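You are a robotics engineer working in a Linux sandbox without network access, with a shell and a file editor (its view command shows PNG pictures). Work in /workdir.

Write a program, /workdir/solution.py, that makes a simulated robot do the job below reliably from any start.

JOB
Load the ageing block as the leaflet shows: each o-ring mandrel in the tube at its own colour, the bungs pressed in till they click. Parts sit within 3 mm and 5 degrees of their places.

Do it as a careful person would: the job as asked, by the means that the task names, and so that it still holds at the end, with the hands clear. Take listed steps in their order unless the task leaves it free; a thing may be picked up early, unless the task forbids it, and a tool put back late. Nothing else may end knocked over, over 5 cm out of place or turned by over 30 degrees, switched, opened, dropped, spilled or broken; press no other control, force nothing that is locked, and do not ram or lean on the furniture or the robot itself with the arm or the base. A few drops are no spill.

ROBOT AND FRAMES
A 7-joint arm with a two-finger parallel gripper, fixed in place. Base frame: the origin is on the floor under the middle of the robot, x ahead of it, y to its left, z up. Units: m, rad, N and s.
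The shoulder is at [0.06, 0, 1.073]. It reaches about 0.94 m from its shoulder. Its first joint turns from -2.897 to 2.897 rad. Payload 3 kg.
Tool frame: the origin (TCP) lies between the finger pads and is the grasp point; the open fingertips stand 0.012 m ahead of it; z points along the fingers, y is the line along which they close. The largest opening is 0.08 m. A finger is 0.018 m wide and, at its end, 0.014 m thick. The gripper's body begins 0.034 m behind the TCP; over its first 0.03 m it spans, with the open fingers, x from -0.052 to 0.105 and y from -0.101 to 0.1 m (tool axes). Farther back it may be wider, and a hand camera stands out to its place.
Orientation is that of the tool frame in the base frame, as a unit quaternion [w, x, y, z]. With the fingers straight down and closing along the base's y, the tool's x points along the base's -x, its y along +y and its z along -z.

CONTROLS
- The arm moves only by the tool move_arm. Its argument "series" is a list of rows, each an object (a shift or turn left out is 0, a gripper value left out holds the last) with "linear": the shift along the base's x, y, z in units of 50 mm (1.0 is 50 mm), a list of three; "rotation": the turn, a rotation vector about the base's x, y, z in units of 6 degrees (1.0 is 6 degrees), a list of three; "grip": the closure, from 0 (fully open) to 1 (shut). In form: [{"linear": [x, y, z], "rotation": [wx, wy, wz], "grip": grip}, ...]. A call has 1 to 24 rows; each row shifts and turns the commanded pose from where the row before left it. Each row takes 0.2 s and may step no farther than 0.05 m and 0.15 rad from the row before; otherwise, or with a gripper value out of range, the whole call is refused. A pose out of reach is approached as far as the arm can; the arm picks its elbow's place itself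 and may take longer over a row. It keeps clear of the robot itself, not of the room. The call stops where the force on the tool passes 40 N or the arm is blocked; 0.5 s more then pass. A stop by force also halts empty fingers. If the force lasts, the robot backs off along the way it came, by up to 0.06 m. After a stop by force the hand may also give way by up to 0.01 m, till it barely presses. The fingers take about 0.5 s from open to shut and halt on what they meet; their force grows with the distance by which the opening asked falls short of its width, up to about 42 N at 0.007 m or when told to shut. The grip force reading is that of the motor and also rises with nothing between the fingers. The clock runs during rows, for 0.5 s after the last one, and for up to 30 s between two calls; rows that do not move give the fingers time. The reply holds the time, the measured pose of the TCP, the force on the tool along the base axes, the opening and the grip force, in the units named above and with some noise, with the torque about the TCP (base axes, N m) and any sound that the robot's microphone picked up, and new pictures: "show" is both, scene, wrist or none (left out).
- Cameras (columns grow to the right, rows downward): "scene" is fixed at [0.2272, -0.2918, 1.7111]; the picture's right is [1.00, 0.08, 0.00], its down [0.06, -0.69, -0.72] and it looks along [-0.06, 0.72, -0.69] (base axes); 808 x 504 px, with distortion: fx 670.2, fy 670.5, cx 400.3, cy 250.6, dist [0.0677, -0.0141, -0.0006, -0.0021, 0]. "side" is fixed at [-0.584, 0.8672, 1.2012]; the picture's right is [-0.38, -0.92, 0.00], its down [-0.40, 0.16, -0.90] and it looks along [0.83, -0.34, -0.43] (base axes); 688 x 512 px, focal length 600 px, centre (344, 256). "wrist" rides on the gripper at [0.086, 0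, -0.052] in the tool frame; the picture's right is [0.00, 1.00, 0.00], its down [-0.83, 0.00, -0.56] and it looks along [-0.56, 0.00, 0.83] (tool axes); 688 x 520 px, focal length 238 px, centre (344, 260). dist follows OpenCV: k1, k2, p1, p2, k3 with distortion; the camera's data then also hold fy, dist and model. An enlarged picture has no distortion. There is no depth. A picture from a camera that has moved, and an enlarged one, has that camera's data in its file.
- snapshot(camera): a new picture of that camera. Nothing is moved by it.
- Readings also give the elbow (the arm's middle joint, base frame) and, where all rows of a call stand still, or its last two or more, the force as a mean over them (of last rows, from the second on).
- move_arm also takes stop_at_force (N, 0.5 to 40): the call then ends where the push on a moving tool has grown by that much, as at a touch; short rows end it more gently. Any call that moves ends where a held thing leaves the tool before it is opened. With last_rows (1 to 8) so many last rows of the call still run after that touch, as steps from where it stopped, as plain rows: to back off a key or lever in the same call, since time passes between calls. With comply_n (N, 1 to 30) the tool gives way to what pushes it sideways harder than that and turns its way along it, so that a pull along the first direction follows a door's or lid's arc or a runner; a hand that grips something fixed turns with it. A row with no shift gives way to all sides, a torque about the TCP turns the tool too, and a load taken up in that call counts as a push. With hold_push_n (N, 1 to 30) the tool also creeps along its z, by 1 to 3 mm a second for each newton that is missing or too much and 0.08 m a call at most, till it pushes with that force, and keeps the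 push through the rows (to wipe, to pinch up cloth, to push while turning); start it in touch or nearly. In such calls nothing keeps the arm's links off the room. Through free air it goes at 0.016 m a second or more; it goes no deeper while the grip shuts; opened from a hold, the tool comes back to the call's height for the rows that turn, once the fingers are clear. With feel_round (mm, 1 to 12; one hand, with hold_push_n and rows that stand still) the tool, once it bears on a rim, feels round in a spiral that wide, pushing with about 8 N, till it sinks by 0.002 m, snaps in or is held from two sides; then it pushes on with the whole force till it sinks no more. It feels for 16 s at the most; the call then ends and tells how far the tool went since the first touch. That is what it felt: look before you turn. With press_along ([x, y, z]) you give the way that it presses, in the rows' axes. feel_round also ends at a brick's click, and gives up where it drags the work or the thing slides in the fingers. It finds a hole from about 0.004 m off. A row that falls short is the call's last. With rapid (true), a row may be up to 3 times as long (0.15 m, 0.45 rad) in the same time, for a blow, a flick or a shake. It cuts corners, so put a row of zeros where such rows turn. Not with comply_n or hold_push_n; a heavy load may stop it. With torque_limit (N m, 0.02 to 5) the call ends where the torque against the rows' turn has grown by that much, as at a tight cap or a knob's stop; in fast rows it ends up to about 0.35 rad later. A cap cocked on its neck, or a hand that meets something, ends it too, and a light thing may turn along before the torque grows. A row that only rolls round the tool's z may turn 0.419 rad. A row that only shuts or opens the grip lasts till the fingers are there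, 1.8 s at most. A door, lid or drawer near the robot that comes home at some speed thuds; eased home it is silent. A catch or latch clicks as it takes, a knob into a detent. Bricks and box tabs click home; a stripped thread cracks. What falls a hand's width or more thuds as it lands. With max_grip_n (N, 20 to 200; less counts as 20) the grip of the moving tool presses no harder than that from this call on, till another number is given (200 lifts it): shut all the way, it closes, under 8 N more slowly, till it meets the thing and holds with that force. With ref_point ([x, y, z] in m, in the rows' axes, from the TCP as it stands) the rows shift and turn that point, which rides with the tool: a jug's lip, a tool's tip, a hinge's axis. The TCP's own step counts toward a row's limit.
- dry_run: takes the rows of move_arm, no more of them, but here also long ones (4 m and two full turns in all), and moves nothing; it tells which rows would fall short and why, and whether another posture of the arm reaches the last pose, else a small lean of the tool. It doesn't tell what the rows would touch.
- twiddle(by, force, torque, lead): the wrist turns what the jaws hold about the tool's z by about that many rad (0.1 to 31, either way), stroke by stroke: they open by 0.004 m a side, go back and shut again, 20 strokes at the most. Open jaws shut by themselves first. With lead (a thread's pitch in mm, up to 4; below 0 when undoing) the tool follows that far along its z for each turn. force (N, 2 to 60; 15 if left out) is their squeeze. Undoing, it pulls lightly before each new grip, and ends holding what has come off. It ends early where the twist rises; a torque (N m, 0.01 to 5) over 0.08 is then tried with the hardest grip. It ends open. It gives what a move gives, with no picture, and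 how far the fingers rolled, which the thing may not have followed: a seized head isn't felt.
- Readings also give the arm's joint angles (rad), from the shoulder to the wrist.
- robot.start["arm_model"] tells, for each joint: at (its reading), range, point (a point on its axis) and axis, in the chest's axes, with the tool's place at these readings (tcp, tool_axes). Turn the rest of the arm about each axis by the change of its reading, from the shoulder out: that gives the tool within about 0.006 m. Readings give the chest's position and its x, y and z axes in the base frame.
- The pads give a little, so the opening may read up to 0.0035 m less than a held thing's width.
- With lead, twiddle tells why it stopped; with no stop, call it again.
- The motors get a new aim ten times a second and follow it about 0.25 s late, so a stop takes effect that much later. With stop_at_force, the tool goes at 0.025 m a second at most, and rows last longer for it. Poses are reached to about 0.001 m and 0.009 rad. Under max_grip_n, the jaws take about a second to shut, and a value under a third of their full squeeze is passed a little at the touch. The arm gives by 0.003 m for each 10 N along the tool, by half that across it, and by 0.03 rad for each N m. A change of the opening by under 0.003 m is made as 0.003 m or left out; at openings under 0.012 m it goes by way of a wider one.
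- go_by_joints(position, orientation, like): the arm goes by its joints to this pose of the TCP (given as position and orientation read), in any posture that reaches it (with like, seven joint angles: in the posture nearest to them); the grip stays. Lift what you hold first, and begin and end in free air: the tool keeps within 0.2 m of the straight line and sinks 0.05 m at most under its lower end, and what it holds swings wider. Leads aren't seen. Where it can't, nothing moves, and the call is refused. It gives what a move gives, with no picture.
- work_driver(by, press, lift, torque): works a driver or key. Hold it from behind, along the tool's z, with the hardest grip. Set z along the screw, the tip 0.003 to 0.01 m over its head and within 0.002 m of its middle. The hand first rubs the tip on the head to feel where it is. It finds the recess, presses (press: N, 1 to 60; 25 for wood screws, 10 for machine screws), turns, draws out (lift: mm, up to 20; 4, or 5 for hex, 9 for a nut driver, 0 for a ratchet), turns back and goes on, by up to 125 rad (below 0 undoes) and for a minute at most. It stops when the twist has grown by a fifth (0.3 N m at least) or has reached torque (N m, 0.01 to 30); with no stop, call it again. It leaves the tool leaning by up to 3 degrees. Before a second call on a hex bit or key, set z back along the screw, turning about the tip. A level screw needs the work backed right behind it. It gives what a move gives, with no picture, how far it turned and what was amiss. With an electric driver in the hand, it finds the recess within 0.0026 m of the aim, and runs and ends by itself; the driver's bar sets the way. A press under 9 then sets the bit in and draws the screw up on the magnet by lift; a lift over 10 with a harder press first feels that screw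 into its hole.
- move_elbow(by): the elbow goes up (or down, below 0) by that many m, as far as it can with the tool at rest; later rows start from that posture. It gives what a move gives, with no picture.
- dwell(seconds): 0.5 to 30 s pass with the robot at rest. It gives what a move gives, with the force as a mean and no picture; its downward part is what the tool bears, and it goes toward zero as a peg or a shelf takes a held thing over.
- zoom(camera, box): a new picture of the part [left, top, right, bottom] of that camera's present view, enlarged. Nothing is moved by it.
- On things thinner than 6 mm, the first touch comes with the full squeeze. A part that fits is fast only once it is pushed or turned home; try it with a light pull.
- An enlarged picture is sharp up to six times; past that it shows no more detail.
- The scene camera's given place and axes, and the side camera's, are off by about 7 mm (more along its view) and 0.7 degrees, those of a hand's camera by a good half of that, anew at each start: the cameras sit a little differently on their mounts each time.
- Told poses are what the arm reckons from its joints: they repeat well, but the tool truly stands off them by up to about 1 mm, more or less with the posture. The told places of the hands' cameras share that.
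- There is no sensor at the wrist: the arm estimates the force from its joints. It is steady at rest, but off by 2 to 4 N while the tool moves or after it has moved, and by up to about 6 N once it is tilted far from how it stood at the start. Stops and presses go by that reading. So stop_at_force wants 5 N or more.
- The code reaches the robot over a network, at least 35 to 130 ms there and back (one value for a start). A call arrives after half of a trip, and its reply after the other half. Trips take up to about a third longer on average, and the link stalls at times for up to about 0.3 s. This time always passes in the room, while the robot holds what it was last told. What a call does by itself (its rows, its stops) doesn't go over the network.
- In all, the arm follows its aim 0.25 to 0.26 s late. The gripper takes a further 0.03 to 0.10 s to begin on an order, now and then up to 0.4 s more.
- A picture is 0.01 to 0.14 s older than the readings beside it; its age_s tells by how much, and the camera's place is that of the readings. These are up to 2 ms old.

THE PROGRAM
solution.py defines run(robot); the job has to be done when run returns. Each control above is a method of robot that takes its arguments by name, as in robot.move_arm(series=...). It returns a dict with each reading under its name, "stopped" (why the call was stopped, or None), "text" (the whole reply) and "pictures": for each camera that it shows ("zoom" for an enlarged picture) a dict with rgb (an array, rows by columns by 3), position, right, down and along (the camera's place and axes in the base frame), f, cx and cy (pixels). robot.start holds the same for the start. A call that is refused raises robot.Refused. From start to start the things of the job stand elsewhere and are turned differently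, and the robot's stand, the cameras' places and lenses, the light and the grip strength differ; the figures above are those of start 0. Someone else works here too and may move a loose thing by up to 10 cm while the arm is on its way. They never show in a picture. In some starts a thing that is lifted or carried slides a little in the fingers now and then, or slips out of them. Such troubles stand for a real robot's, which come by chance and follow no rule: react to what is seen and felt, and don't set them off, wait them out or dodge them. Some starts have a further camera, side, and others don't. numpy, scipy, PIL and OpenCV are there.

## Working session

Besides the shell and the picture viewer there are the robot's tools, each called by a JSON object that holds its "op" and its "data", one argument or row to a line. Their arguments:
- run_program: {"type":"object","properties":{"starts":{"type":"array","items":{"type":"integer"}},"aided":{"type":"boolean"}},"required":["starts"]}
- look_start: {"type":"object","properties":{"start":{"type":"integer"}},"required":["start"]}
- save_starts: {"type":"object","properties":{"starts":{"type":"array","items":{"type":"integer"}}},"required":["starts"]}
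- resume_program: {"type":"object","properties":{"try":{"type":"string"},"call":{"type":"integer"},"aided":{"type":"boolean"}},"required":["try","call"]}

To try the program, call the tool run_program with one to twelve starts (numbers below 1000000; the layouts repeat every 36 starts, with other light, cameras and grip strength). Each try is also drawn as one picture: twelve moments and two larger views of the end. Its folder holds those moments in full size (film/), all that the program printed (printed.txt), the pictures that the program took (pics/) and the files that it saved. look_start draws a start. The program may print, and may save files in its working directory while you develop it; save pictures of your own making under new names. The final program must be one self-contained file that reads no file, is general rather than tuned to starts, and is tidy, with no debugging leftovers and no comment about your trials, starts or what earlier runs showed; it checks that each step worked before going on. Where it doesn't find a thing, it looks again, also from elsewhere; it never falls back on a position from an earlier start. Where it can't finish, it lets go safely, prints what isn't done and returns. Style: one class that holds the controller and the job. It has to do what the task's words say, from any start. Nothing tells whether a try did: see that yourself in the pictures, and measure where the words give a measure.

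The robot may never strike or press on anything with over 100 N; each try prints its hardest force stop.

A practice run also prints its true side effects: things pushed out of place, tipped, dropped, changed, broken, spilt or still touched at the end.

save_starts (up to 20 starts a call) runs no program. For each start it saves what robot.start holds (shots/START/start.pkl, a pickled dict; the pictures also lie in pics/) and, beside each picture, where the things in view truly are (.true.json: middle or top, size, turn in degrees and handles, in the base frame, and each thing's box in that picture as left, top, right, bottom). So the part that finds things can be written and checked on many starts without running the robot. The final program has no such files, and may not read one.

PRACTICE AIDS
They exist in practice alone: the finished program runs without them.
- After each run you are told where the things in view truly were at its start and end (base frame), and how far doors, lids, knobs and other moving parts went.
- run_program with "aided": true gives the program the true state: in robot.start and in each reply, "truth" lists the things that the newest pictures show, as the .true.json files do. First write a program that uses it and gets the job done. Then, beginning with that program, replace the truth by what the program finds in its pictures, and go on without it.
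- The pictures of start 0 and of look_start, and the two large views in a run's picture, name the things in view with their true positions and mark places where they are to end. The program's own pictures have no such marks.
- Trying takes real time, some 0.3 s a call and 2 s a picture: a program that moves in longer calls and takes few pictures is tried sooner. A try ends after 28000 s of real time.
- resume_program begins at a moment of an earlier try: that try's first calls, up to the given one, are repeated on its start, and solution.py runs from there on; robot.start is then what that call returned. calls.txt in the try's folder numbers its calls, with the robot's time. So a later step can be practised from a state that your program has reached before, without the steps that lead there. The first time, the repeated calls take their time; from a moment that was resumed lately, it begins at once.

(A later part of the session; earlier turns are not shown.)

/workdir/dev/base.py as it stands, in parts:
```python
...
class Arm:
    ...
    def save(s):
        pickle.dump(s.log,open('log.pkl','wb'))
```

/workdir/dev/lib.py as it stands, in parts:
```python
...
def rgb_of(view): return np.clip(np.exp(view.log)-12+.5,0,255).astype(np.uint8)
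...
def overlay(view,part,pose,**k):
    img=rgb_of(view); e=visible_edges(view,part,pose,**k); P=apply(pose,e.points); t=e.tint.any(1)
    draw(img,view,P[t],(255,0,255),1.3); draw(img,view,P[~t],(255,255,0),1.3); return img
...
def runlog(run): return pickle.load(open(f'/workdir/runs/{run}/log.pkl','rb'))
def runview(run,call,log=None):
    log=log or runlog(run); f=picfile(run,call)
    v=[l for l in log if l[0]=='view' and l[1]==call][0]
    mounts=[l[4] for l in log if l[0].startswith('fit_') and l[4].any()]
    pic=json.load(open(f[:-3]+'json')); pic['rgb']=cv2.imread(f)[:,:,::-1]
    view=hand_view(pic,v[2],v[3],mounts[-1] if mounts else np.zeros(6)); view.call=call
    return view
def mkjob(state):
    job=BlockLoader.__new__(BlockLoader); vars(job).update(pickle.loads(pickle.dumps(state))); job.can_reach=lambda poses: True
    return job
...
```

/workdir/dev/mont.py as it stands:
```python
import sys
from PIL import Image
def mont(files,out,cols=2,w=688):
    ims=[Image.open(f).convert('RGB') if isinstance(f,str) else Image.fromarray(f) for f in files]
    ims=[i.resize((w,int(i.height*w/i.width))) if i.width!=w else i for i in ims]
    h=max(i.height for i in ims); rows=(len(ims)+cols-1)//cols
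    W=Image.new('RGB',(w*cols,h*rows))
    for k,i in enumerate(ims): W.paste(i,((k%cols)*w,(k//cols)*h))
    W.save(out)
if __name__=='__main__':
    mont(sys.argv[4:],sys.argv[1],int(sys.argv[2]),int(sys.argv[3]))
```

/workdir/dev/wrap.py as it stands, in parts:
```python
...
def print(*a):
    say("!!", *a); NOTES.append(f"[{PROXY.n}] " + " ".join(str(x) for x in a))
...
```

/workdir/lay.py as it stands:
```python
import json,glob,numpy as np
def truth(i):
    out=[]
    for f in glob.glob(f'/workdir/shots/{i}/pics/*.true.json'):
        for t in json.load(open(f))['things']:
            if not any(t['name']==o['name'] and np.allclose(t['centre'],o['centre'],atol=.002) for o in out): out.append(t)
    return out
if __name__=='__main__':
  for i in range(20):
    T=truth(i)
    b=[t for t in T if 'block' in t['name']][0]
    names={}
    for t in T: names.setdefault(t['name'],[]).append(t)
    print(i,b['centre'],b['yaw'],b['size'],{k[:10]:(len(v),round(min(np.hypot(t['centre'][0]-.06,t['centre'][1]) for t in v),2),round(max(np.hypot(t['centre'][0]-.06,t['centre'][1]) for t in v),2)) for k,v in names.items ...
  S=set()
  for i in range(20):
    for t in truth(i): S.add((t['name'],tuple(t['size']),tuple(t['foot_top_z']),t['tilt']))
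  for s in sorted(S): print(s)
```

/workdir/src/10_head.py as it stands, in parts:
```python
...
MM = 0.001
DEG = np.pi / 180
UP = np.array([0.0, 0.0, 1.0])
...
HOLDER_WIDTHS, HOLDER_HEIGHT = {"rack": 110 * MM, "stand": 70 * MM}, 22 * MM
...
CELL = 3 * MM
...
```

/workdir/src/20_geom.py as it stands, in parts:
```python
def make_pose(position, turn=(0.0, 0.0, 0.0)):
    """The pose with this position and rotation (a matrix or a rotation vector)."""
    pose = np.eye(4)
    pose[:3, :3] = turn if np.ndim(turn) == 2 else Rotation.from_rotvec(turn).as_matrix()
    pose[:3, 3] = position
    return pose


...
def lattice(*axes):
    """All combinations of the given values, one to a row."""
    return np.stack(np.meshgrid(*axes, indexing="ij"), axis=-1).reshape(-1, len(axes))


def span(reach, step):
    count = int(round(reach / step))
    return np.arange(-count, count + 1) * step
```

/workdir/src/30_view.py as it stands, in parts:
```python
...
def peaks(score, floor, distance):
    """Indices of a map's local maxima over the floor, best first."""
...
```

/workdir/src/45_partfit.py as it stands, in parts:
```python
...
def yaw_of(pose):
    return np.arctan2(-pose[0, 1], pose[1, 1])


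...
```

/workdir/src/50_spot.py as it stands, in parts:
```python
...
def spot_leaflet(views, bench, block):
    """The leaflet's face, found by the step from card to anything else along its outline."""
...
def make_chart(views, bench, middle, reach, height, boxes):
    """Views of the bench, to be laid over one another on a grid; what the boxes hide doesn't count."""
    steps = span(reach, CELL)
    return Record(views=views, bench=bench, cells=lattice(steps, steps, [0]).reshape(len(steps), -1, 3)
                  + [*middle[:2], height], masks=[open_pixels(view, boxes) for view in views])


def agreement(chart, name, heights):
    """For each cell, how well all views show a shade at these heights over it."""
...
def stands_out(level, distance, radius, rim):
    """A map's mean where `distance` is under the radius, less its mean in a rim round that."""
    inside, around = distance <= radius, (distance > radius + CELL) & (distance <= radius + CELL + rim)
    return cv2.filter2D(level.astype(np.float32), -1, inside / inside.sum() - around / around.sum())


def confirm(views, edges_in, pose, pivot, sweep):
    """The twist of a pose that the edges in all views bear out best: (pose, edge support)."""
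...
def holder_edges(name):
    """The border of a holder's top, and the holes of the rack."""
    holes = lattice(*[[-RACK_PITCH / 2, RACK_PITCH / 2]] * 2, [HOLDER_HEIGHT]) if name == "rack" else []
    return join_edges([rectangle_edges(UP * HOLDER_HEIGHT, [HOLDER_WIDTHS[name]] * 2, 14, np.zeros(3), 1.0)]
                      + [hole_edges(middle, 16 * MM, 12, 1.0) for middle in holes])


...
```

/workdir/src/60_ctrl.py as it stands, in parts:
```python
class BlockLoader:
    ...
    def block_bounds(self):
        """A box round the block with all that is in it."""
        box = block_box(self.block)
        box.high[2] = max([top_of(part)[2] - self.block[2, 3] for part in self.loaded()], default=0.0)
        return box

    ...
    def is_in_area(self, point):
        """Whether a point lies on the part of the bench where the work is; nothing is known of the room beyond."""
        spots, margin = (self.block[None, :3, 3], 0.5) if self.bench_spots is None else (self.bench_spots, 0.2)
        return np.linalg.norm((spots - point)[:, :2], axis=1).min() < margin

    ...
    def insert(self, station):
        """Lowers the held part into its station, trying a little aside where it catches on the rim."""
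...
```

```bash
cd /workdir; head -60 runs/033_start86/detail.txt | cut -c1-220; echo ......; grep -n "Setback\|^bench\|inspect\|found\|put down\|rest\|->" runs/033_start86/detail.txt | sed -n 1,80p | cut -c1-220
```

```text
{('bung', 2): 7, ('bung', 0): 9, ('pipe', 3): 7, ('pipe', 1): 8}
   elbow [ 1.2 -0.3  0.5  2.5  0.2  1.  -0.1] -> [ 1.2 -0.3  0.5  2.5  0.2  1.  -0.1]
   elbow [ 1.3  0.6  0.5  1.4 -0.3  1.3  0.1] -> [ 1.5  0.6  0.2  1.4 -0.1  1.2  0.1]
   block#27 0.98 d [-2.6  0.5 -0.4]
   block#29 0.99 d [-6.2 -1.   0.2]
   block#31 0.97 d [-3.2  0.5  1.2]
   block#33 0.98 d [ 0.1 -2.3 -0.3]
   block#35 0.99 d [-2.5  0.3 -1. ]
   block#23 0.95 d [ 0.5 -0.5  0. ]
bench ['stand'] bun:0.84 bun:0.83 bun:0.81 bun:0.77 bla:0.70 gre:0.66 blu:0.63 red:0.59 pip:0.58 tub:0.56 pip:0.55 pip:0.55 pip:0.53 tub:0.46 tub:0.36 tub:0.32 call 35
tube 0 tilt 0 call 36 t 65.7: at [-66. 659. 730.] turn -1 lean 0 hold [ 0.  0. 76.] open 46 plan s 3.5
   tube#39 0.54 dfoot [ 3.  -0.6 -0.1] dtop [ 3.  -0.6 -0.1]
   tube#43 0.56 dfoot [ 0.2  0.5 -0.1] dtop [ 0.2  0.5 -0.1]
   block#47 0.97 d [0.3 0.6 0. ]
   held#48 0.55 dfoot [ 0.2 -0.1 -0. ] dtop [ 0.2 -0.2 -0. ]
   held#48 0.56 dfoot [-0.8  0.   0.2] dtop [-0.1 -0.   0.2]
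   held#48 0.56 dfoot [-1.   0.   0.2] dtop [-0.2 -0.   0.2]
   block#48 0.98 d [ 0.2 -0.2  0. ]
   held#50 0.59 dfoot [-0.1  0.   0. ] dtop [-0. -0.  0.]
   held#50 0.59 dfoot [-0.4  0.   0. ] dtop [-0.1 -0.   0. ]
   held#50 0.59 dfoot [-0.4  0.   0. ] dtop [-0.1 -0.   0. ]
   in: turn -17 foot-seat [ 0.4  0.8 -0.1] w 0.0295
   tube#55 0.56 dfoot [ 0.4  0.7 -0.7] dtop [ 0.5  0.7 -0.7]
tube 1 tilt 0 call 56 t 99.3: at [ 71. 630. 730.] turn 1 lean 0 hold [ 0.  0. 76.] open 46 plan s 0.3
   tube#59 0.28 dfoot [2.3 4.1 0. ] dtop [2.4 4.2 0. ]
!! Setback: the tube isn't where it was.
   block#61 0.96 d [-0.1 -0.2  0. ]
   tube#62 0.06 dfoot [-1.1  2.6  2. ] dtop [-1.1  2.6  2. ]
   not seated tube 1
   block#64 0.96 d [-0.   0.3  0. ]
   tube#65 0.05 dfoot [ 1.6 -1.2 -0.9] dtop [ 1.6 -1.2 -0.9]
   not seated tube 1
   block#68 0.96 d [ 0.1 -0.6  0. ]
   tube#69 0.07 dfoot [2.3 1.  2. ] dtop [2.3 1.  2. ]
   not seated tube 1
   elbow [ 1.2 -0.3 -0.5  2.5 -0.2  1.   0.1] -> [ 1.2 -0.3 -0.5  2.5 -0.2  1.   0.1]
   elbow [ 1.1  0.6 -0.4  1.4  0.2  1.2 -0.1] -> [ 0.9  0.6 -0.2  1.4  0.1  1.2 -0.1]
   block#81 0.94 d [-0.5 -0.1  0. ]
bench ['stand'] bun:0.82 bun:0.81 bun:0.80 bun:0.77 bla:0.69 blu:0.66 gre:0.65 pip:0.60 red:0.59 tub:0.56 pip:0.55 pip:0.53 pip:0.52 tub:0.35 call 83
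   lead tube 0.32 [ 70.4 630.5 772.3] tilt 0 yaw 0
   lead tube 0.14 [ 70.4 645.5 744.8] tilt 90 yaw -66
   lead tube 0.13 [ 82.4 644.  744.8] tilt 90 yaw -140
   lead tube 0.12 [ 97.4 656.  744.8] tilt 90 yaw 48
inspect [ 70.6 630.5 729.8] missing [('tube', None)]
   -> False calls 83 91 s 17
inspect [ 97.4 656.  729.8] missing [('tube', None)]
   -> False calls 91 99 s 15
inspect [ 97.4 701.  729.8] missing [('tube', None)]
   -> False calls 99 107 s 17
inspect [ 61.4 659.  729.8] missing [('tube', None)]
   found tube None 0.27 [ 71.7 632.7 772.3] tilt 0 yaw 0
   -> True calls 107 115 s 17
tube 1 tilt 0 call 116 t 209.6: at [ 72. 633. 730.] turn 1 lean 0 hold [ 0.  0. 76.] open 46 plan s 2.2
   tube#119 0.27 dfoot [1.3 1.8 0. ] dtop [1.3 1.8 0. ]
!! Setback: the tube isn't where it was.
   block#121 0.96 d [0.4 0.2 0. ]
   tube#122 0.06 dfoot [-0.3 -1.9 -1.1] dtop [-0.3 -1.9 -1.1]
   not seated tube 1
   block#124 0.96 d [0.1 0.1 0. ]
   tube#125 0.05 dfoot [ 1.5 -1.4 -0.9] dtop [ 1.5 -1.4 -0.9]
......
2:   elbow [ 1.2 -0.3  0.5  2.5  0.2  1.  -0.1] -> [ 1.2 -0.3  0.5  2.5  0.2  1.  -0.1]
3:   elbow [ 1.3  0.6  0.5  1.4 -0.3  1.3  0.1] -> [ 1.5  0.6  0.2  1.4 -0.1  1.2  0.1]
10:bench ['stand'] bun:0.84 bun:0.83 bun:0.81 bun:0.77 bla:0.70 gre:0.66 blu:0.63 red:0.59 pip:0.58 tub:0.56 pip:0.55 pip:0.55 pip:0.53 tub:0.46 tub:0.36 tub:0.32 call 35
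26:!! Setback: the tube isn't where it was.
36:   elbow [ 1.2 -0.3 -0.5  2.5 -0.2  1.   0.1] -> [ 1.2 -0.3 -0.5  2.5 -0.2  1.   0.1]
37:   elbow [ 1.1  0.6 -0.4  1.4  0.2  1.2 -0.1] -> [ 0.9  0.6 -0.2  1.4  0.1  1.2 -0.1]
39:bench ['stand'] bun:0.82 bun:0.81 bun:0.80 bun:0.77 bla:0.69 blu:0.66 gre:0.65 pip:0.60 red:0.59 tub:0.56 pip:0.55 pip:0.53 pip:0.52 tub:0.35 call 83
44:inspect [ 70.6 630.5 729.8] missing [('tube', None)]
45:   -> False calls 83 91 s 17
46:inspect [ 97.4 656.  729.8] missing [('tube', None)]
47:   -> False calls 91 99 s 15
48:inspect [ 97.4 701.  729.8] missing [('tube', None)]
49:   -> False calls 99 107 s 17
50:inspect [ 61.4 659.  729.8] missing [('tube', None)]
51:   found tube None 0.27 [ 71.7 632.7 772.3] tilt 0 yaw 0
52:   -> True calls 107 115 s 17
55:!! Setback: the tube isn't where it was.
65:   elbow [ 1.2 -0.3 -0.6  2.5 -0.2  1.   0.2] -> [ 0.7 -0.3 -0.1  2.5 -0.   1.   0. ]
66:   elbow [ 1.5  0.6  0.4  1.4 -0.2  1.2  0.1] -> [ 1.5  0.6  0.4  1.4 -0.2  1.2  0.1]
68:bench ['stand'] bun:0.82 bun:0.78 bun:0.77 bun:0.76 bla:0.70 gre:0.65 blu:0.61 red:0.59 pip:0.58 tub:0.58 pip:0.51 pip:0.51 pip:0.50 tub:0.33 call 144
73:inspect [ 71.7 632.7 729.8] missing [('tube', None)]
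74:   -> False calls 144 152 s 18
75:inspect [ 55.5 669.7 729.8] missing [('tube', None)]
76:   elbow [ 1.4  0.3  0.4  1.8 -0.1  1.1  0.1] -> [ 1.4  0.3  0.4  1.8 -0.1  1.1  0.1]
77:   -> False calls 152 161 s 18
78:inspect [300.  827.2 729.8] missing [('tube', None)]
79:   -> False calls 161 169 s 12
80:inspect [ 36.  639.7 729.8] missing [('tube', None)]
81:   -> False calls 169 177 s 13
82:inspect [201.7 632.7 729.8] missing [('tube', None)]
83:   -> False calls 177 185 s 12
84:inspect [ 71.7 762.7 729.8] missing [('tube', None)]
85:   -> False calls 185 193 s 14
86:inspect [-58.3 632.7 729.8] missing [('tube', None)]
87:   elbow [ 1.6  0.2  0.4  1.9 -0.1  1.1  0.1] -> [ 1.6  0.2  0.4  1.9 -0.1  1.1  0.1]
88:   -> False calls 193 202 s 12
89:inspect [ 71.7 502.7 729.8] missing [('tube', None)]
90:   -> False calls 202 210 s 9
91:inspect [283.5 642.7 729.8] missing [('tube', None)]
92:   -> False calls 210 218 s 10
109:   elbow [ 0.8  0.6  0.4  2.   0.1  0.3 -0.7] -> [ 1.   0.5  0.2  2.   0.4  0.3 -1. ]
120:!! Setback: no tube is to be seen.
127:   elbow [ 1.5  0.5 -0.4  1.8  0.2  0.8  1.1] -> [ 1.3  0.5 -0.2  1.8 -0.   0.8  1.2]
132:bench ['rack', 'stand'] bun:0.83 bun:0.83 bun:0.78 bun:0.78 bla:0.70 gre:0.66 blu:0.65 red:0.57 pip:0.57 pip:0.54 pip:0.53 pip:0.49 tub:0.33 call 287
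203:!! Setback: the bung was dropped for the test.
213:   elbow [ 1.2 -0.3 -0.4  2.5 -0.2  1.   0.1] -> [ 1.2 -0.3 -0.4  2.5 -0.2  1.   0.1]
214:   elbow [ 1.1  0.6 -0.4  1.4  0.2  1.2 -0.1] -> [ 1.1  0.6 -0.4  1.4  0.2  1.2 -0.1]
216:bench ['rack', 'stand'] bun:0.84 bun:0.83 bun:0.76 pip:0.60 pip:0.57 pip:0.54 pip:0.52 call 428
221:inspect [211.9 616.2 729.8] missing [('bung', None)]
222:   -> False calls 428 436 s 14
223:inspect [186.3 579.7 729.8] missing [('bung', None)]
224:   found bung None 0.53 [186.6 578.7 743.7] tilt 71 yaw 159
225:   -> True calls 436 444 s 14
259:!! Setback: a rack isn't where it was.
269:   elbow [ 1.2 -0.3 -0.5  2.5 -0.2  1.   0.1] -> [ 1.2 -0.3 -0.5  2.5 -0.2  1.   0.1]
270:   elbow [ 1.1  0.6 -0.4  1.4  0.2  1.2 -0.1] -> [ 1.1  0.6 -0.4  1.4  0.2  1.2 -0.1]
272:bench ['rack', 'stand'] bun:0.83 pip:0.59 pip:0.59 pip:0.52 pip:0.51 call 529
277:inspect [211.9 616.2 729.8] missing [('bung', None)]
278:   found bung None 0.53 [186.7 577.9 744.7] tilt 70 yaw 158
279:   -> True calls 529 537 s 16
285:!! Setback: the bung was dropped for the test.
292:   elbow [ 1.6  0.6 -0.5  1.7  0.2  0.9  1. ] -> [ 1.5  0.6 -0.3  1.7  0.1  0.9  1.1]
296:   elbow [ 1.2 -0.3 -0.6  2.5 -0.2  1.   0.2] -> [ 0.7 -0.3 -0.1  2.5 -0.   1.   0. ]
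297:   elbow [ 1.4 -0.3  0.5  2.5  0.2  1.  -0.1] -> [ 1.4 -0.3  0.5  2.5  0.2  1.  -0.1]
298:   elbow [ 1.4  0.6  0.5  1.4 -0.3  1.2  0.1] -> [ 1.4  0.6  0.5  1.4 -0.3  1.2  0.1]
300:bench ['rack', 'stand'] bun:0.80 pip:0.54 pip:0.54 pip:0.48 pip:0.46 call 575
305:inspect [275.5 517.1 729.8] missing [('bung', None)]
306:   found bung None 0.54 [185.7 577.7 744. ] tilt 71 yaw 154
307:   -> True calls 575 583 s 14
327:!! Setback: the fingers didn't close on the bung.
331:   elbow [ 0.7  0.5  0.5  1.8 -0.2  0.8 -1. ] -> [ 0.9  0.5  0.2  1.8 -0.   0.8 -1.2]
338:   elbow [ 1.2 -0.3 -0.5  2.5 -0.2  1.   0.1] -> [ 1.2 -0.3 -0.5  2.5 -0.2  1.   0.1]
339:   elbow [ 1.1  0.6 -0.4  1.4  0.2  1.2 -0.1] -> [ 1.1  0.6 -0.4  1.4  0.2  1.2 -0.1]
341:bench ['rack', 'stand'] pip:0.59 pip:0.57 pip:0.51 pip:0.50 call 648
346:inspect [275.5 517.1 729.8] missing [('bung', None)]
347:   found bung None 0.61 [205.  532.8 743.7] tilt 69 yaw -128
348:   -> True calls 648 656 s 15
383:!! Setback: the pipe was dropped for the test.
393:   elbow [ 1.2 -0.3 -0.4  2.5 -0.2  1.   0.1] -> [ 1.2 -0.3 -0.4  2.5 -0.2  1.   0.1]
394:   elbow [ 1.1  0.6 -0.4  1.4  0.2  1.2 -0.1] -> [ 1.1  0.6 -0.4  1.4  0.2  1.2 -0.1]
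```

```bash
cd /workdir; awk '/^pipe 2/{f=1} f' runs/033_start87/detail.txt | cut -c1-200 | tail -90; cat dev/lib.py
```

```text
   block#632 0.92 d [0.6 1.5 0. ]
   pipe#633 0.14 dfoot [2.3 2.3 1.9] dtop [2.3 2.3 1.9]
   not seated pipe 3
   block#635 0.92 d [ 0.4 -1.1  0. ]
   pipe#636 0.22 dfoot [-2.7  1.7 -0.9] dtop [-2.7  1.7 -0.9]
   not seated pipe 3
   elbow [ 0.8  0.3 -0.4  2.   0.1  0.7  1.1] -> [ 0.8  0.3 -0.4  2.   0.1  0.7  1.1]
   block#640 0.95 d [-0.7  0.5  0. ]
   pipe#641 0.13 dfoot [-2.2  0.2 -2. ] dtop [-2.2  0.2 -2. ]
   not seated pipe 3
   elbow [ 0.6 -0.4 -0.7  2.5 -0.3  1.   0.2] -> [ 0.4 -0.3 -0.5  2.5 -0.2  1.   0.1]
   elbow [ 0.3  0.5 -0.4  1.5  0.2  1.2 -0.1] -> [ 0.3  0.5 -0.4  1.5  0.2  1.2 -0.1]
   block#652 0.93 d [0.4 0.  0. ]
bench ['rack', 'stand']  call 655
   lead pipe 0.42 [555.3 177.  739.9] tilt 82 yaw 74
   lead pipe 0.41 [558.5 180.6 737.1] tilt 90 yaw 73
   lead pipe 0.41 [555.3 175.5 737.8] tilt 93 yaw 74
   lead pipe 0.39 [558.3 189.  739.9] tilt 82 yaw -106
inspect [557.  183.6 731. ] missing [('pipe', None)]
   found pipe None 0.57 [557.3 180.5 738.5] tilt 91 yaw 73
   -> True calls 655 663 s 42
pipe 3 tilt 91 call 664 t 1094.3: at [548. 151. 739.] turn 51 lean 12 hold [-8. -0. 51.] open 24 plan s 16.3
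   pipe#668 0.44 dfoot [-0.4  0.3 -0.1] dtop [-3.3  1.2  0.1]
   pipe#674 0.36 dfoot [-1.   0.1 -0.3] dtop [ 1.7 -0.7  0.3]
put down call 676
   STOP 678 stopped in row 5: the held thing left the tool; the commanded pose is now the measured one
!! Setback: the pipe slipped out of the fingers.
   elbow [ 0.8  0.3 -0.4  2.1  0.2  0.7 -0.1] -> [ 0.8  0.3 -0.4  2.1  0.2  0.7 -0.1]
   block#681 0.93 d [-0. -1.  0.]
   pipe#682 0.12 dfoot [-2.7 -1.5 -0.1] dtop [-2.7 -1.5 -0.1]
   not seated pipe 3
   block#684 0.91 d [0.3 0.7 0. ]
   pipe#685 0.23 dfoot [-2.9  1.   1.1] dtop [-2.9  1.   1.1]
   not seated pipe 3
   elbow [ 1.   0.4 -0.6  2.   0.2  0.8  1. ] -> [ 0.7  0.3 -0.3  2.   0.   0.7  1.1]
   block#689 0.95 d [-0.9  0.1  0. ]
   pipe#690 0.14 dfoot [-2.7  0.8 -2.1] dtop [-2.7  0.8 -2.1]
   not seated pipe 3
   elbow [ 0.6 -0.3 -0.5  2.5 -0.2  1.   0.1] -> [ 0.6 -0.3 -0.5  2.5 -0.2  1.   0.1]
   elbow [ 0.5  0.5 -0.4  1.5  0.2  1.2 -0.1] -> [ 0.5  0.5 -0.4  1.5  0.2  1.2 -0.1]
   block#701 0.92 d [0.5 0.4 0. ]
bench ['rack', 'stand']  call 704
   lead pipe 0.42 [561.2 189.3 737.8] tilt 93 yaw 78
   lead pipe 0.39 [561.2 190.8 739.9] tilt 82 yaw -106
   lead pipe 0.39 [559.7 184.8 739.9] tilt 82 yaw 78
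   lead pipe 0.38 [558.2 183.3 737.8] tilt 93 yaw -106
inspect [540.2 215.4 731. ] missing [('pipe', None)]
   found pipe None 0.57 [559.2 183.  737.9] tilt 90 yaw 73
   -> True calls 704 712 s 46
pipe 3 tilt 90 call 713 t 1200.2: at [550. 153. 738.] turn 53 lean 12 hold [-9. -0. 21.] open 19 plan s 19.9
   pipe#717 0.45 dfoot [0.9 1.  0. ] dtop [-3.8  2.3  0. ]
   pipe#721 0.25 dfoot [-1.9  2.   0.1] dtop [ 2.7  0.8 -0.2]
!! Setback: the pipe isn't where it was.
   elbow [ 1.   0.3 -0.6  2.1  0.3  0.7 -0.2] -> [ 0.7  0.3 -0.3  2.1  0.2  0.7 -0.1]
   block#724 0.93 d [0.1 0.  0. ]
   pipe#725 0.14 dfoot [-2.1 -2.3 -1.9] dtop [-2.1 -2.3 -1.9]
   not seated pipe 3
   block#727 0.92 d [ 0.2 -0.8  0. ]
   pipe#728 0.23 dfoot [-2.7  2.3 -0.1] dtop [-2.7  2.3 -0.1]
   not seated pipe 3
   elbow [ 0.9  0.4 -0.5  2.   0.1  0.8  1.1] -> [ 0.9  0.4 -0.5  2.   0.1  0.8  1.1]
   block#732 0.95 d [-0.7  0.4  0. ]
   pipe#733 0.13 dfoot [-2.4  0.4 -2.1] dtop [-2.4  0.4 -2.1]
   not seated pipe 3
   elbow [ 0.8 -0.4 -0.8  2.5 -0.3  1.   0.2] -> [ 0.6 -0.3 -0.6  2.5 -0.2  1.   0.2]
   elbow [ 0.5  0.5 -0.5  1.5  0.3  1.2 -0.1] -> [ 0.3  0.5 -0.2  1.5  0.1  1.2 -0.1]
   block#744 0.93 d [-0.6 -0.1  0. ]
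bench ['rack', 'stand']  call 747
   lead pipe 0.44 [559.2 183.2 737.9] tilt 90 yaw 73
   lead pipe 0.42 [557.1 176.7 739.9] tilt 82 yaw 76
   lead pipe 0.41 [560.1 182.7 737.8] tilt 93 yaw 72
   lead pipe 0.4 [561.6 191.7 739.9] tilt 82 yaw -108
inspect [557.7 184.7 731. ] missing [('pipe', None)]
   found pipe None 0.65 [560.  183.7 737.7] tilt 88 yaw 74
   -> True calls 747 755 s 45
pipe 3 tilt 88 call 756 t 1302.8: at [552. 154. 737.] turn 55 lean 12 hold [-9. -0. 21.] open 19 plan s 20.4
   pipe#760 0.47 dfoot [-0.5  0.9 -0. ] dtop [-4.   1.8  0. ]
   pipe#764 0.28 dfoot [ 0.4 -1.7 -0.1] dtop [ 2.7 -2.3 -0.1]
!! Setback: the pipe isn't where it was.
!! Not done: the green station, from its pipe on.
[289] Setback: the bung was dropped for the test.
[360] Setback: the bung was dropped for the test.
[454] Setback: the pipe was dropped for the test.
[519] Setback: the pipe was dropped for the test.
[589] Setback: the pipe isn't where it was.
[630] Setback: the pipe isn't where it was.
[678] Setback: the pipe slipped out of the fingers.
[721] Setback: the pipe isn't where it was.
[764] Setback: the pipe isn't where it was.
[766] Not done: the green station, from its pipe on.
import glob,sys,pickle
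sys.path.insert(0,'/workdir'); sys.path.insert(0,'/workdir/dev')
for _f in sorted(glob.glob('/workdir/src/*.py')): exec(compile(open(_f).read(),_f,'exec'))
from mont import mont
from lay import truth
np.set_printoptions(precision=3,suppress=True,linewidth=160)
def lview(l,mount=np.zeros(6),opening=.08):
    return hand_view(l[3],make_pose(l[1],l[2]),opening,mount)
def rgb_of(view): return np.clip(np.exp(view.log)-12+.5,0,255).astype(np.uint8)
def draw(img,view,pts,col=(255,0,255),r=1):
    for u in project(view,np.asarray(pts).reshape(-1,3)):
        if np.abs(u).max()<5000: cv2.circle(img,(int(round(u[0]*16)),int(round(u[1]*16))),int(r*16),col,-1,cv2.LINE_AA,4)
    return img
SETS=[37,2,3,4,5,6,7,11,12,13]
def load(s): return pickle.load(open(f'/workdir/runs/008_start{s}/log.pkl','rb'))
def kind_of(t): return {'ageing tube':'tube','o-ring mandrel':'mandrel','vent pipe':'pipe','bored bung':'bung'}.get(t['name'])
def truth_parts(T):
    out=[];k=0
    for t in T:
        if not kind_of(t): continue
        p=make_part(kind_of(t),make_pose([*t['centre'][:2],t['foot_top_z'][0]]))
        if p.kind=='mandrel': p.colour=STATIONS[k]; k+=1
        out.append(p)
    return out
def overlay(view,part,pose,**k):
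    img=rgb_of(view); e=visible_edges(view,part,pose,**k); P=apply(pose,e.points); t=e.tint.any(1)
    draw(img,view,P[t],(255,0,255),1.3); draw(img,view,P[~t],(255,255,0),1.3); return img
import json,os,re
def picfile(run,call):
    d=f'/workdir/runs/{run}'
    calls=[int(l.split()[0][1:]) for l in open(d+'/texts.txt') if re.match(r'#\d+ (snapshot|zoom)',l)]
    files=[f for f in sorted(glob.glob(d+'/pics/*.png'),key=lambda f:int(os.path.basename(f).split('_')[0])) if not os.path.basename(f).startswith('000')]
    return files[len(files)-len(calls):][calls.index(call)]
def runlog(run): return pickle.load(open(f'/workdir/runs/{run}/log.pkl','rb'))
def runview(run,call,log=None):
    log=log or runlog(run); f=picfile(run,call)
    v=[l for l in log if l[0]=='view' and l[1]==call][0]
    mounts=[l[4] for l in log if l[0].startswith('fit_') and l[4].any()]
    pic=json.load(open(f[:-3]+'json')); pic['rgb']=cv2.imread(f)[:,:,::-1]
    view=hand_view(pic,v[2],v[3],mounts[-1] if mounts else np.zeros(6)); view.call=call
    return view
def mkjob(state):
    job=BlockLoader.__new__(BlockLoader); vars(job).update(pickle.loads(pickle.dumps(state))); job.can_reach=lambda poses: True
    return job
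def falls(run):
    C=pickle.load(open(f'/workdir/runs/{run}/falls.pkl','rb'))
    for c in C:
        c['run']=run
        c['views']=[Record(**{k:v for k,v in d.items() if k!='png'},slopes={},log=np.log(cv2.imdecode(np.frombuffer(d['png'],np.uint8),1).astype(np.float32)+12)) for d in c['views']]
    return C
```

```bash
cd /workdir; cat > /tmp/a.py <<'E'
import sys; sys.path.insert(0,'/workdir/dev')
from lib import *
run='033_start86'; log=runlog(run)
rb=[l for l in log if l[0]=='read_bench']
print([l[1] for l in rb])
ims=[rgb_of(runview(run,c,log)) for c in rb[0][1]]
from PIL import Image
Image.fromarray(np.vstack([np.hstack(ims[:3]),np.hstack(ims[3:6])])).save('/tmp/a.png')
run='033_start87'; log=runlog(run)
ims=[]
for l in log:
    if l[0]=='fit_resting' and l[1] in (668,674,717,721,760,764):
        v=runview(run,l[1],log); ims.append(cv2.resize(overlay(v,l[6][0],l[8]),(520,520)))
Image.fromarray(np.vstack([np.hstack(ims[0::2]),np.hstack(ims[1::2])])).save('/tmp/b.png')
E
python3 /tmp/a.py
```

```text
[[13, 15, 18, 21, 23, 25], [71, 73, 76, 79, 81, 83], [132, 134, 137, 139, 141, 144], [277, 279, 281, 283, 285, 287], [416, 418, 421, 424, 426, 428], [518, 520, 522, 524, 526, 529], [563, 565, 568, 571, 573, 575], [637, 639, 641, 643, 645, 648], [734, 736, 739, 742, 744, 746], [848, 850, 852, 854, 856, 858], [947, 949, 951, 953, 955, 957]]
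```

View /tmp/a.png

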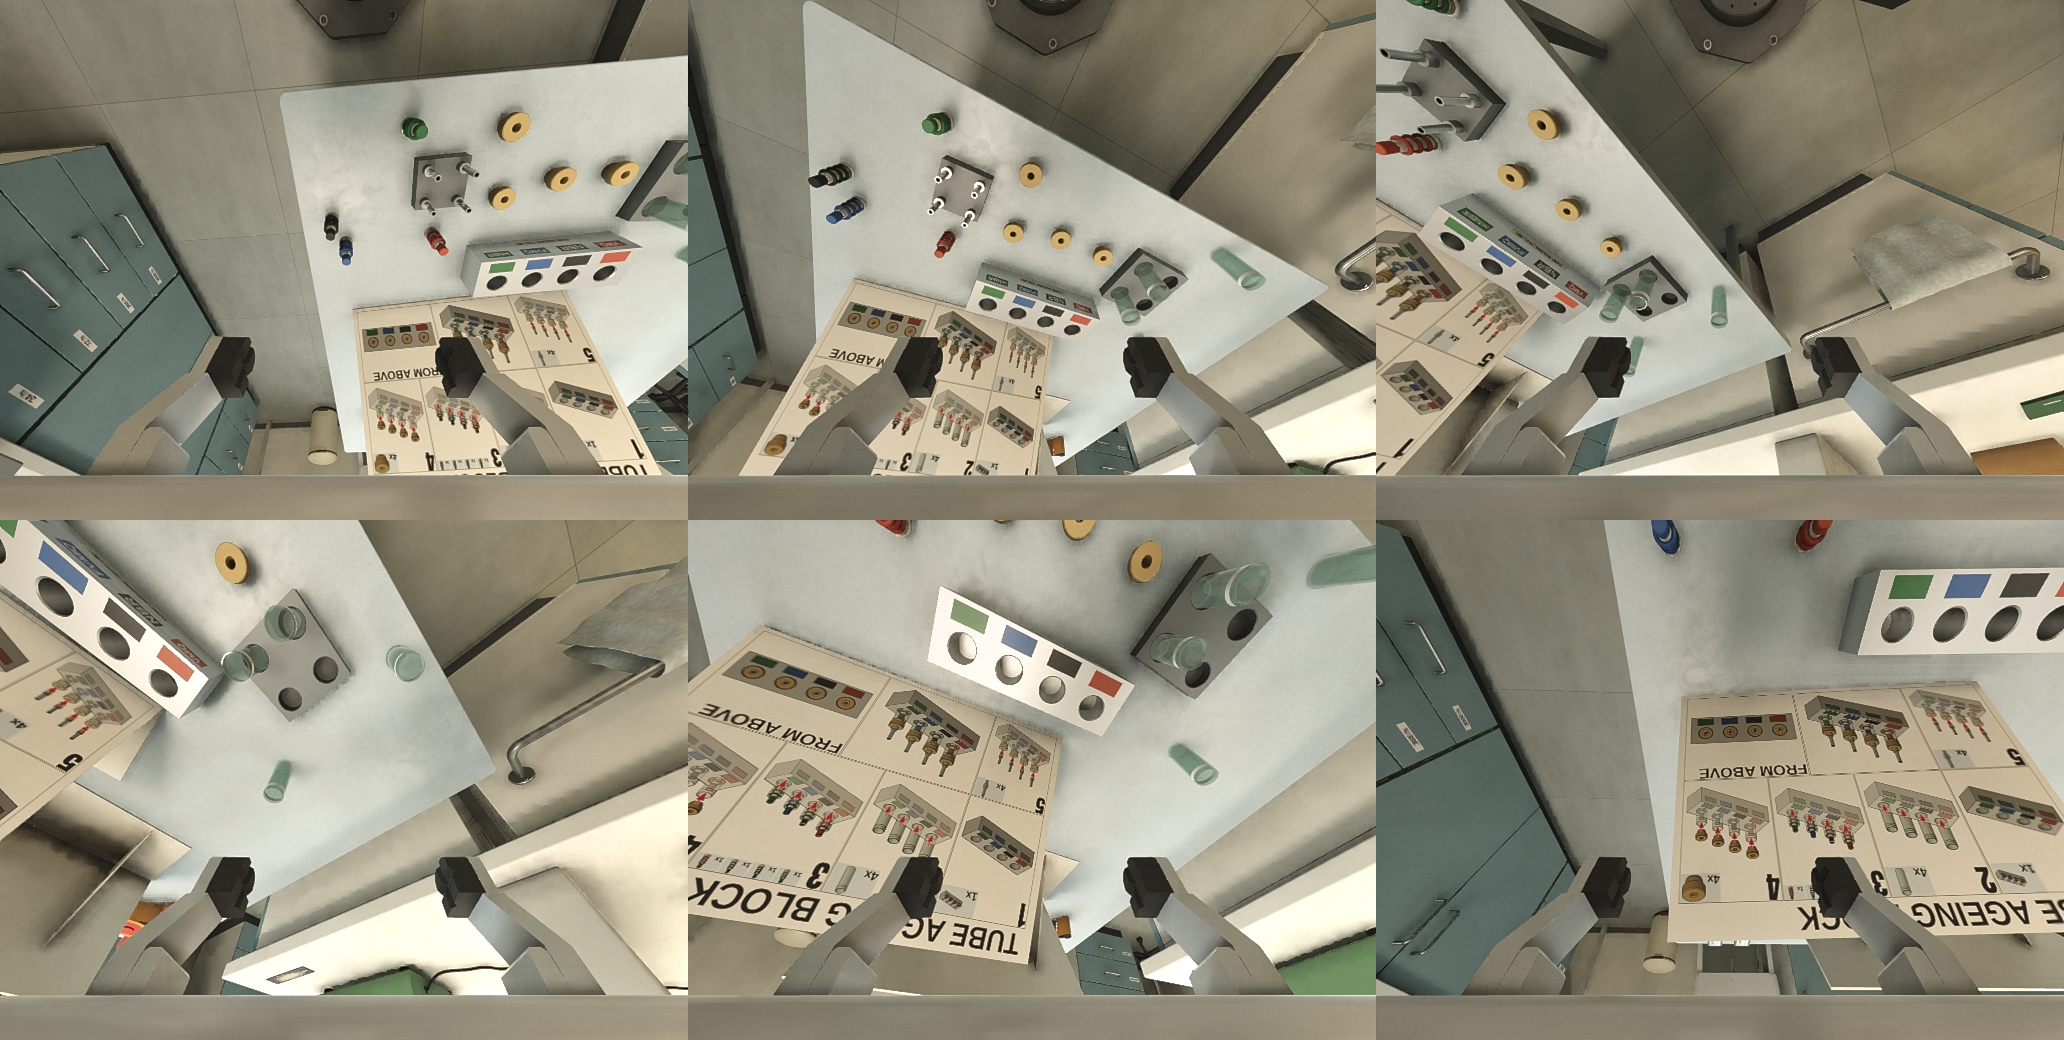

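View /tmp/b.png

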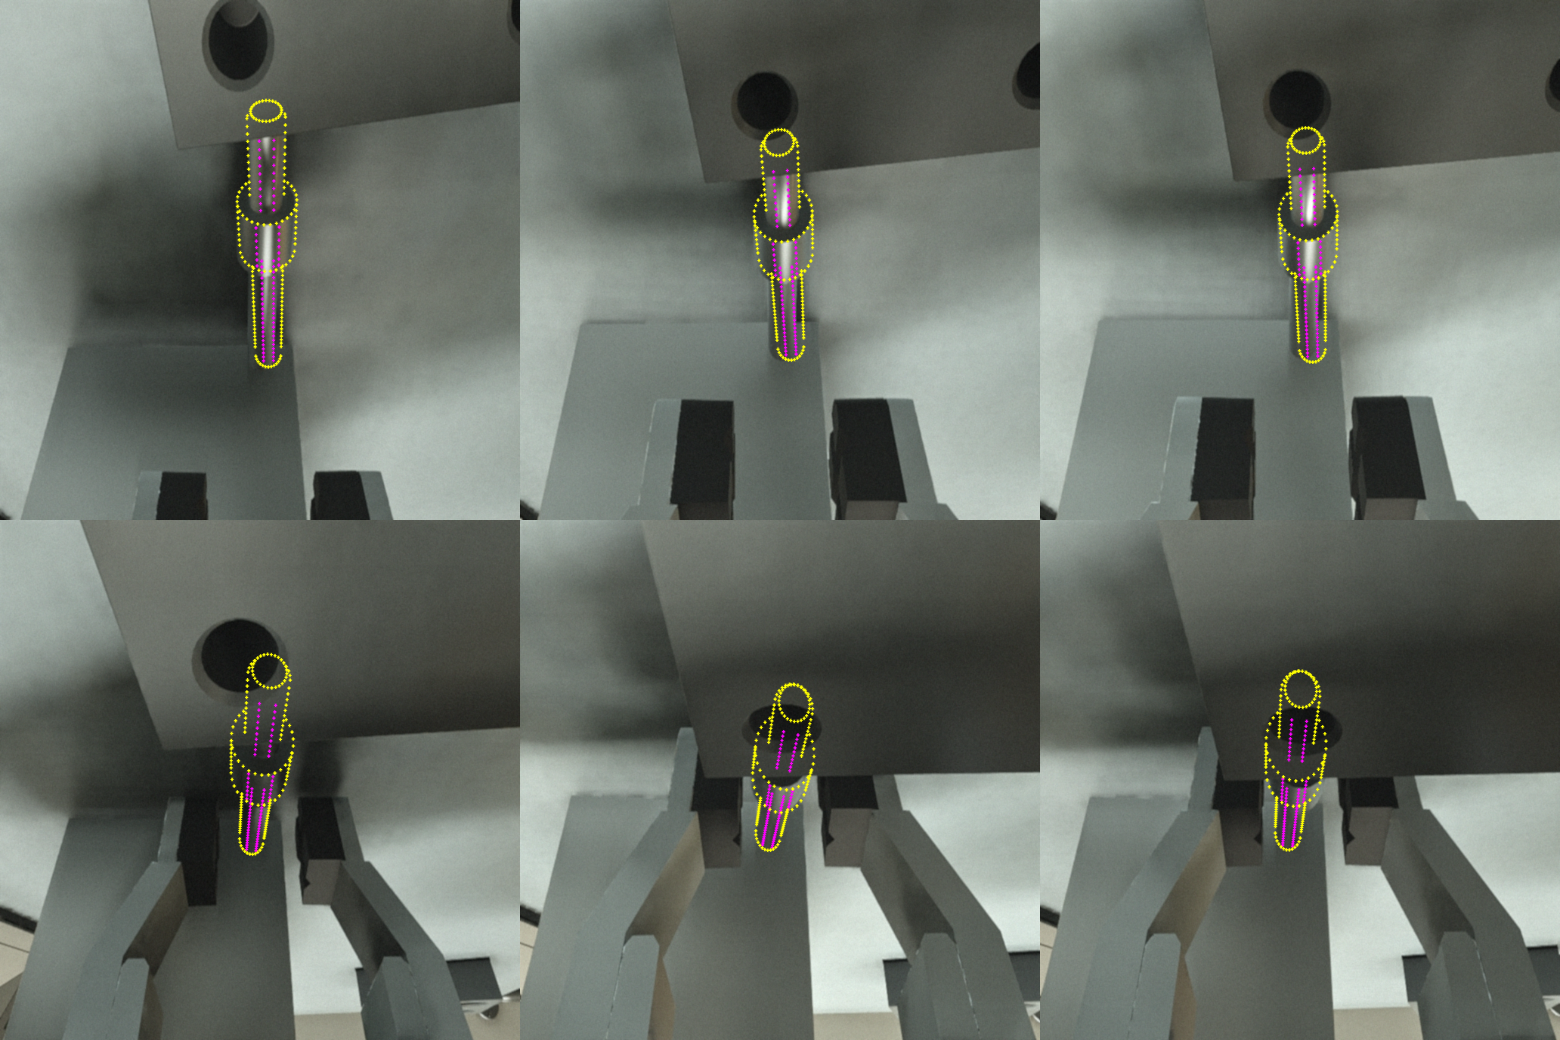

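```bash
cd /workdir; cat > /tmp/a.py <<'E'
import sys; sys.path.insert(0,'/workdir/dev')
from lib import *
run='033_start86'; log=runlog(run)
for rb in [l for l in log if l[0]=='read_bench'][:4]:
    job=mkjob(rb[2]); views=[runview(run,c,log) for c in rb[1]]
    job.leaflet = spot_leaflet(views, job.bench_colour, job.block)
    chart = make_chart(views, job.bench_colour, job.block[:3, 3], 0.6, job.bench, [job.block_bounds(), job.leaflet])
    name='rack'
    level = agreement(chart, "slate", [HOLDER_HEIGHT])
    x, y = np.meshgrid(span(0.1, CELL), span(0.1, CELL), indexing="ij")
    yaws = np.arange(0, 90, 5) * DEG
    distances = [np.maximum(np.abs(x * np.cos(yaw) + y * np.sin(yaw)), np.abs(y * np.cos(yaw) - x * np.sin(yaw))) for yaw in yaws]
    scores = np.array([stands_out(level, distance, HOLDER_WIDTHS[name] / 2, 12 * MM) for distance in distances])
    cells = [(i, j) for i, j in peaks(scores.max(0), 0.03, 8) if job.is_in_area(chart.cells[i, j])][:12]
    edges = holder_edges(name)
    sweep = lattice(span(12 * MM, 2 * MM), span(12 * MM, 2 * MM), [0], [0], [0], span(12 * DEG, 3 * DEG))
    for i,j in cells:
        start=make_pose(chart.cells[i, j], UP * yaws[scores[:, i, j].argmax()])
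        p,s=confirm(chart.views, functools.partial(unhidden, edges=edges, pose=start), start, start[:3, 3], sweep)
        print(chart.cells[i,j], round(scores[:,i,j].max(),2), round(yaws[scores[:, i, j].argmax()]/DEG), p[:3,3], round(yaw_of(p)/DEG), round(s,2))
    print()
    cv2.imwrite(f'/tmp/l{rb[1][0]}.png',cv2.resize(np.clip(level*255,0,255).astype(np.uint8),None,fx=2,fy=2))
E
python3 /tmp/a.py
```

```text
[0.298 0.397 0.73 ] 0.31 45 [0.294 0.393 0.73 ] 48 0.23
[0.541 0.277 0.73 ] 0.25 45 [0.553 0.275 0.73 ] 45 0.14
[0.052 0.655 0.73 ] 0.23 40 [0.064 0.665 0.73 ] 43 0.34
[0.682 0.424 0.73 ] 0.21 45 [0.692 0.416 0.73 ] 45 0.16
[0.646 0.382 0.73 ] 0.2 45 [0.658 0.38  0.73 ] 45 0.15
[0.28  0.559 0.73 ] 0.12 75 [0.292 0.569 0.73 ] 78 0.18
[0.19 0.61 0.73] 0.11 45 [0.178 0.62  0.73 ] 48 0.26
[0.139 0.655 0.73 ] 0.11 45 [0.149 0.643 0.73 ] 33 0.2
[0.22 0.58 0.73] 0.11 45 [0.208 0.582 0.73 ] 33 0.21
[0.298 0.19  0.73 ] 0.1 65 [0.286 0.18  0.73 ] 56 0.13
[0.268 0.247 0.73 ] 0.08 45 [0.272 0.259 0.73 ] 33 0.14
[0.502 0.487 0.73 ] 0.07 50 [0.504 0.483 0.73 ] 50 0.16

[0.296 0.4   0.73 ] 0.32 45 [0.284 0.402 0.73 ] 48 0.23
[0.053 0.655 0.73 ] 0.25 45 [0.065 0.667 0.73 ] 42 0.36
[0.524 0.265 0.73 ] 0.24 45 [0.52  0.255 0.73 ] 45 0.14
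[0.272 0.583 0.73 ] 0.13 85 [0.268 0.577 0.73 ] 91 0.18
[0.218 0.583 0.73 ] 0.13 45 [0.208 0.585 0.73 ] 36 0.21
[0.296 0.196 0.73 ] 0.1 60 [0.284 0.186 0.73 ] 54 0.16
[0.269 0.247 0.73 ] 0.09 45 [0.277 0.257 0.73 ] 36 0.14
[0.377 0.13  0.73 ] 0.09 40 [0.389 0.122 0.73 ] 46 0.12
[0.434 0.547 0.73 ] 0.06 45 [0.438 0.539 0.73 ] 48 0.2
[0.314 0.841 0.73 ] 0.06 5 [0.316 0.835 0.73 ] -1 0.14
[0.494 0.493 0.73 ] 0.06 50 [0.502 0.485 0.73 ] 50 0.16
[0.158 0.352 0.73 ] 0.04 10 [0.162 0.354 0.73 ] 1 0.16

[0.299 0.397 0.73 ] 0.32 45 [0.291 0.395 0.73 ] 45 0.23
[0.506 0.25  0.73 ] 0.25 45 [0.518 0.252 0.73 ] 45 0.12
[0.053 0.655 0.73 ] 0.24 45 [0.065 0.667 0.73 ] 42 0.37
[0.368 0.13  0.73 ] 0.16 35 [0.356 0.126 0.73 ] 23 0.12
[0.221 0.58  0.73 ] 0.14 45 [0.209 0.582 0.73 ] 33 0.23
[0.188 0.61  0.73 ] 0.14 45 [0.178 0.62  0.73 ] 42 0.26
[0.269 0.253 0.73 ] 0.08 50 [0.281 0.263 0.73 ] 38 0.14
[0.509 0.481 0.73 ] 0.06 50 [0.509 0.479 0.73 ] 50 0.16
[0.431 0.55  0.73 ] 0.06 45 [0.439 0.538 0.73 ] 51 0.19
[0.293 0.847 0.73 ] 0.05 35 [0.305 0.835 0.73 ] 26 0.13
[0.263 0.82  0.73 ] 0.05 45 [0.275 0.816 0.73 ] 51 0.12
[0.17  0.298 0.73 ] 0.05 80 [0.164 0.296 0.73 ] 68 0.16

[0.298 0.399 0.73 ] 0.3 45 [0.292 0.403 0.73 ] 54 0.23
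[0.073 0.675 0.73 ] 0.26 40 [0.075 0.677 0.73 ] 43 0.75
[0.538 0.276 0.73 ] 0.25 40 [0.55 0.27 0.73] 46 0.13
[0.271 0.582 0.73 ] 0.14 0 [0.267 0.576 0.73 ] 0 0.18
[0.379 0.129 0.73 ] 0.13 40 [0.389 0.121 0.73 ] 46 0.11
[0.304 0.183 0.73 ] 0.1 65 [0.294 0.191 0.73 ] 65 0.12
[0.409 0.567 0.73 ] 0.08 45 [0.403 0.579 0.73 ] 33 0.19
[0.262 0.261 0.73 ] 0.07 60 [0.25  0.249 0.73 ] 69 0.11
[0.502 0.489 0.73 ] 0.07 50 [0.502 0.485 0.73 ] 50 0.16
[0.298 0.855 0.73 ] 0.07 40 [0.298 0.849 0.73 ] 37 0.13
[0.166 0.297 0.73 ] 0.05 80 [0.154 0.295 0.73 ] 77 0.17
[0.343 0.684 0.73 ] 0.04 10 [0.351 0.686 0.73 ] 19 0.21
```

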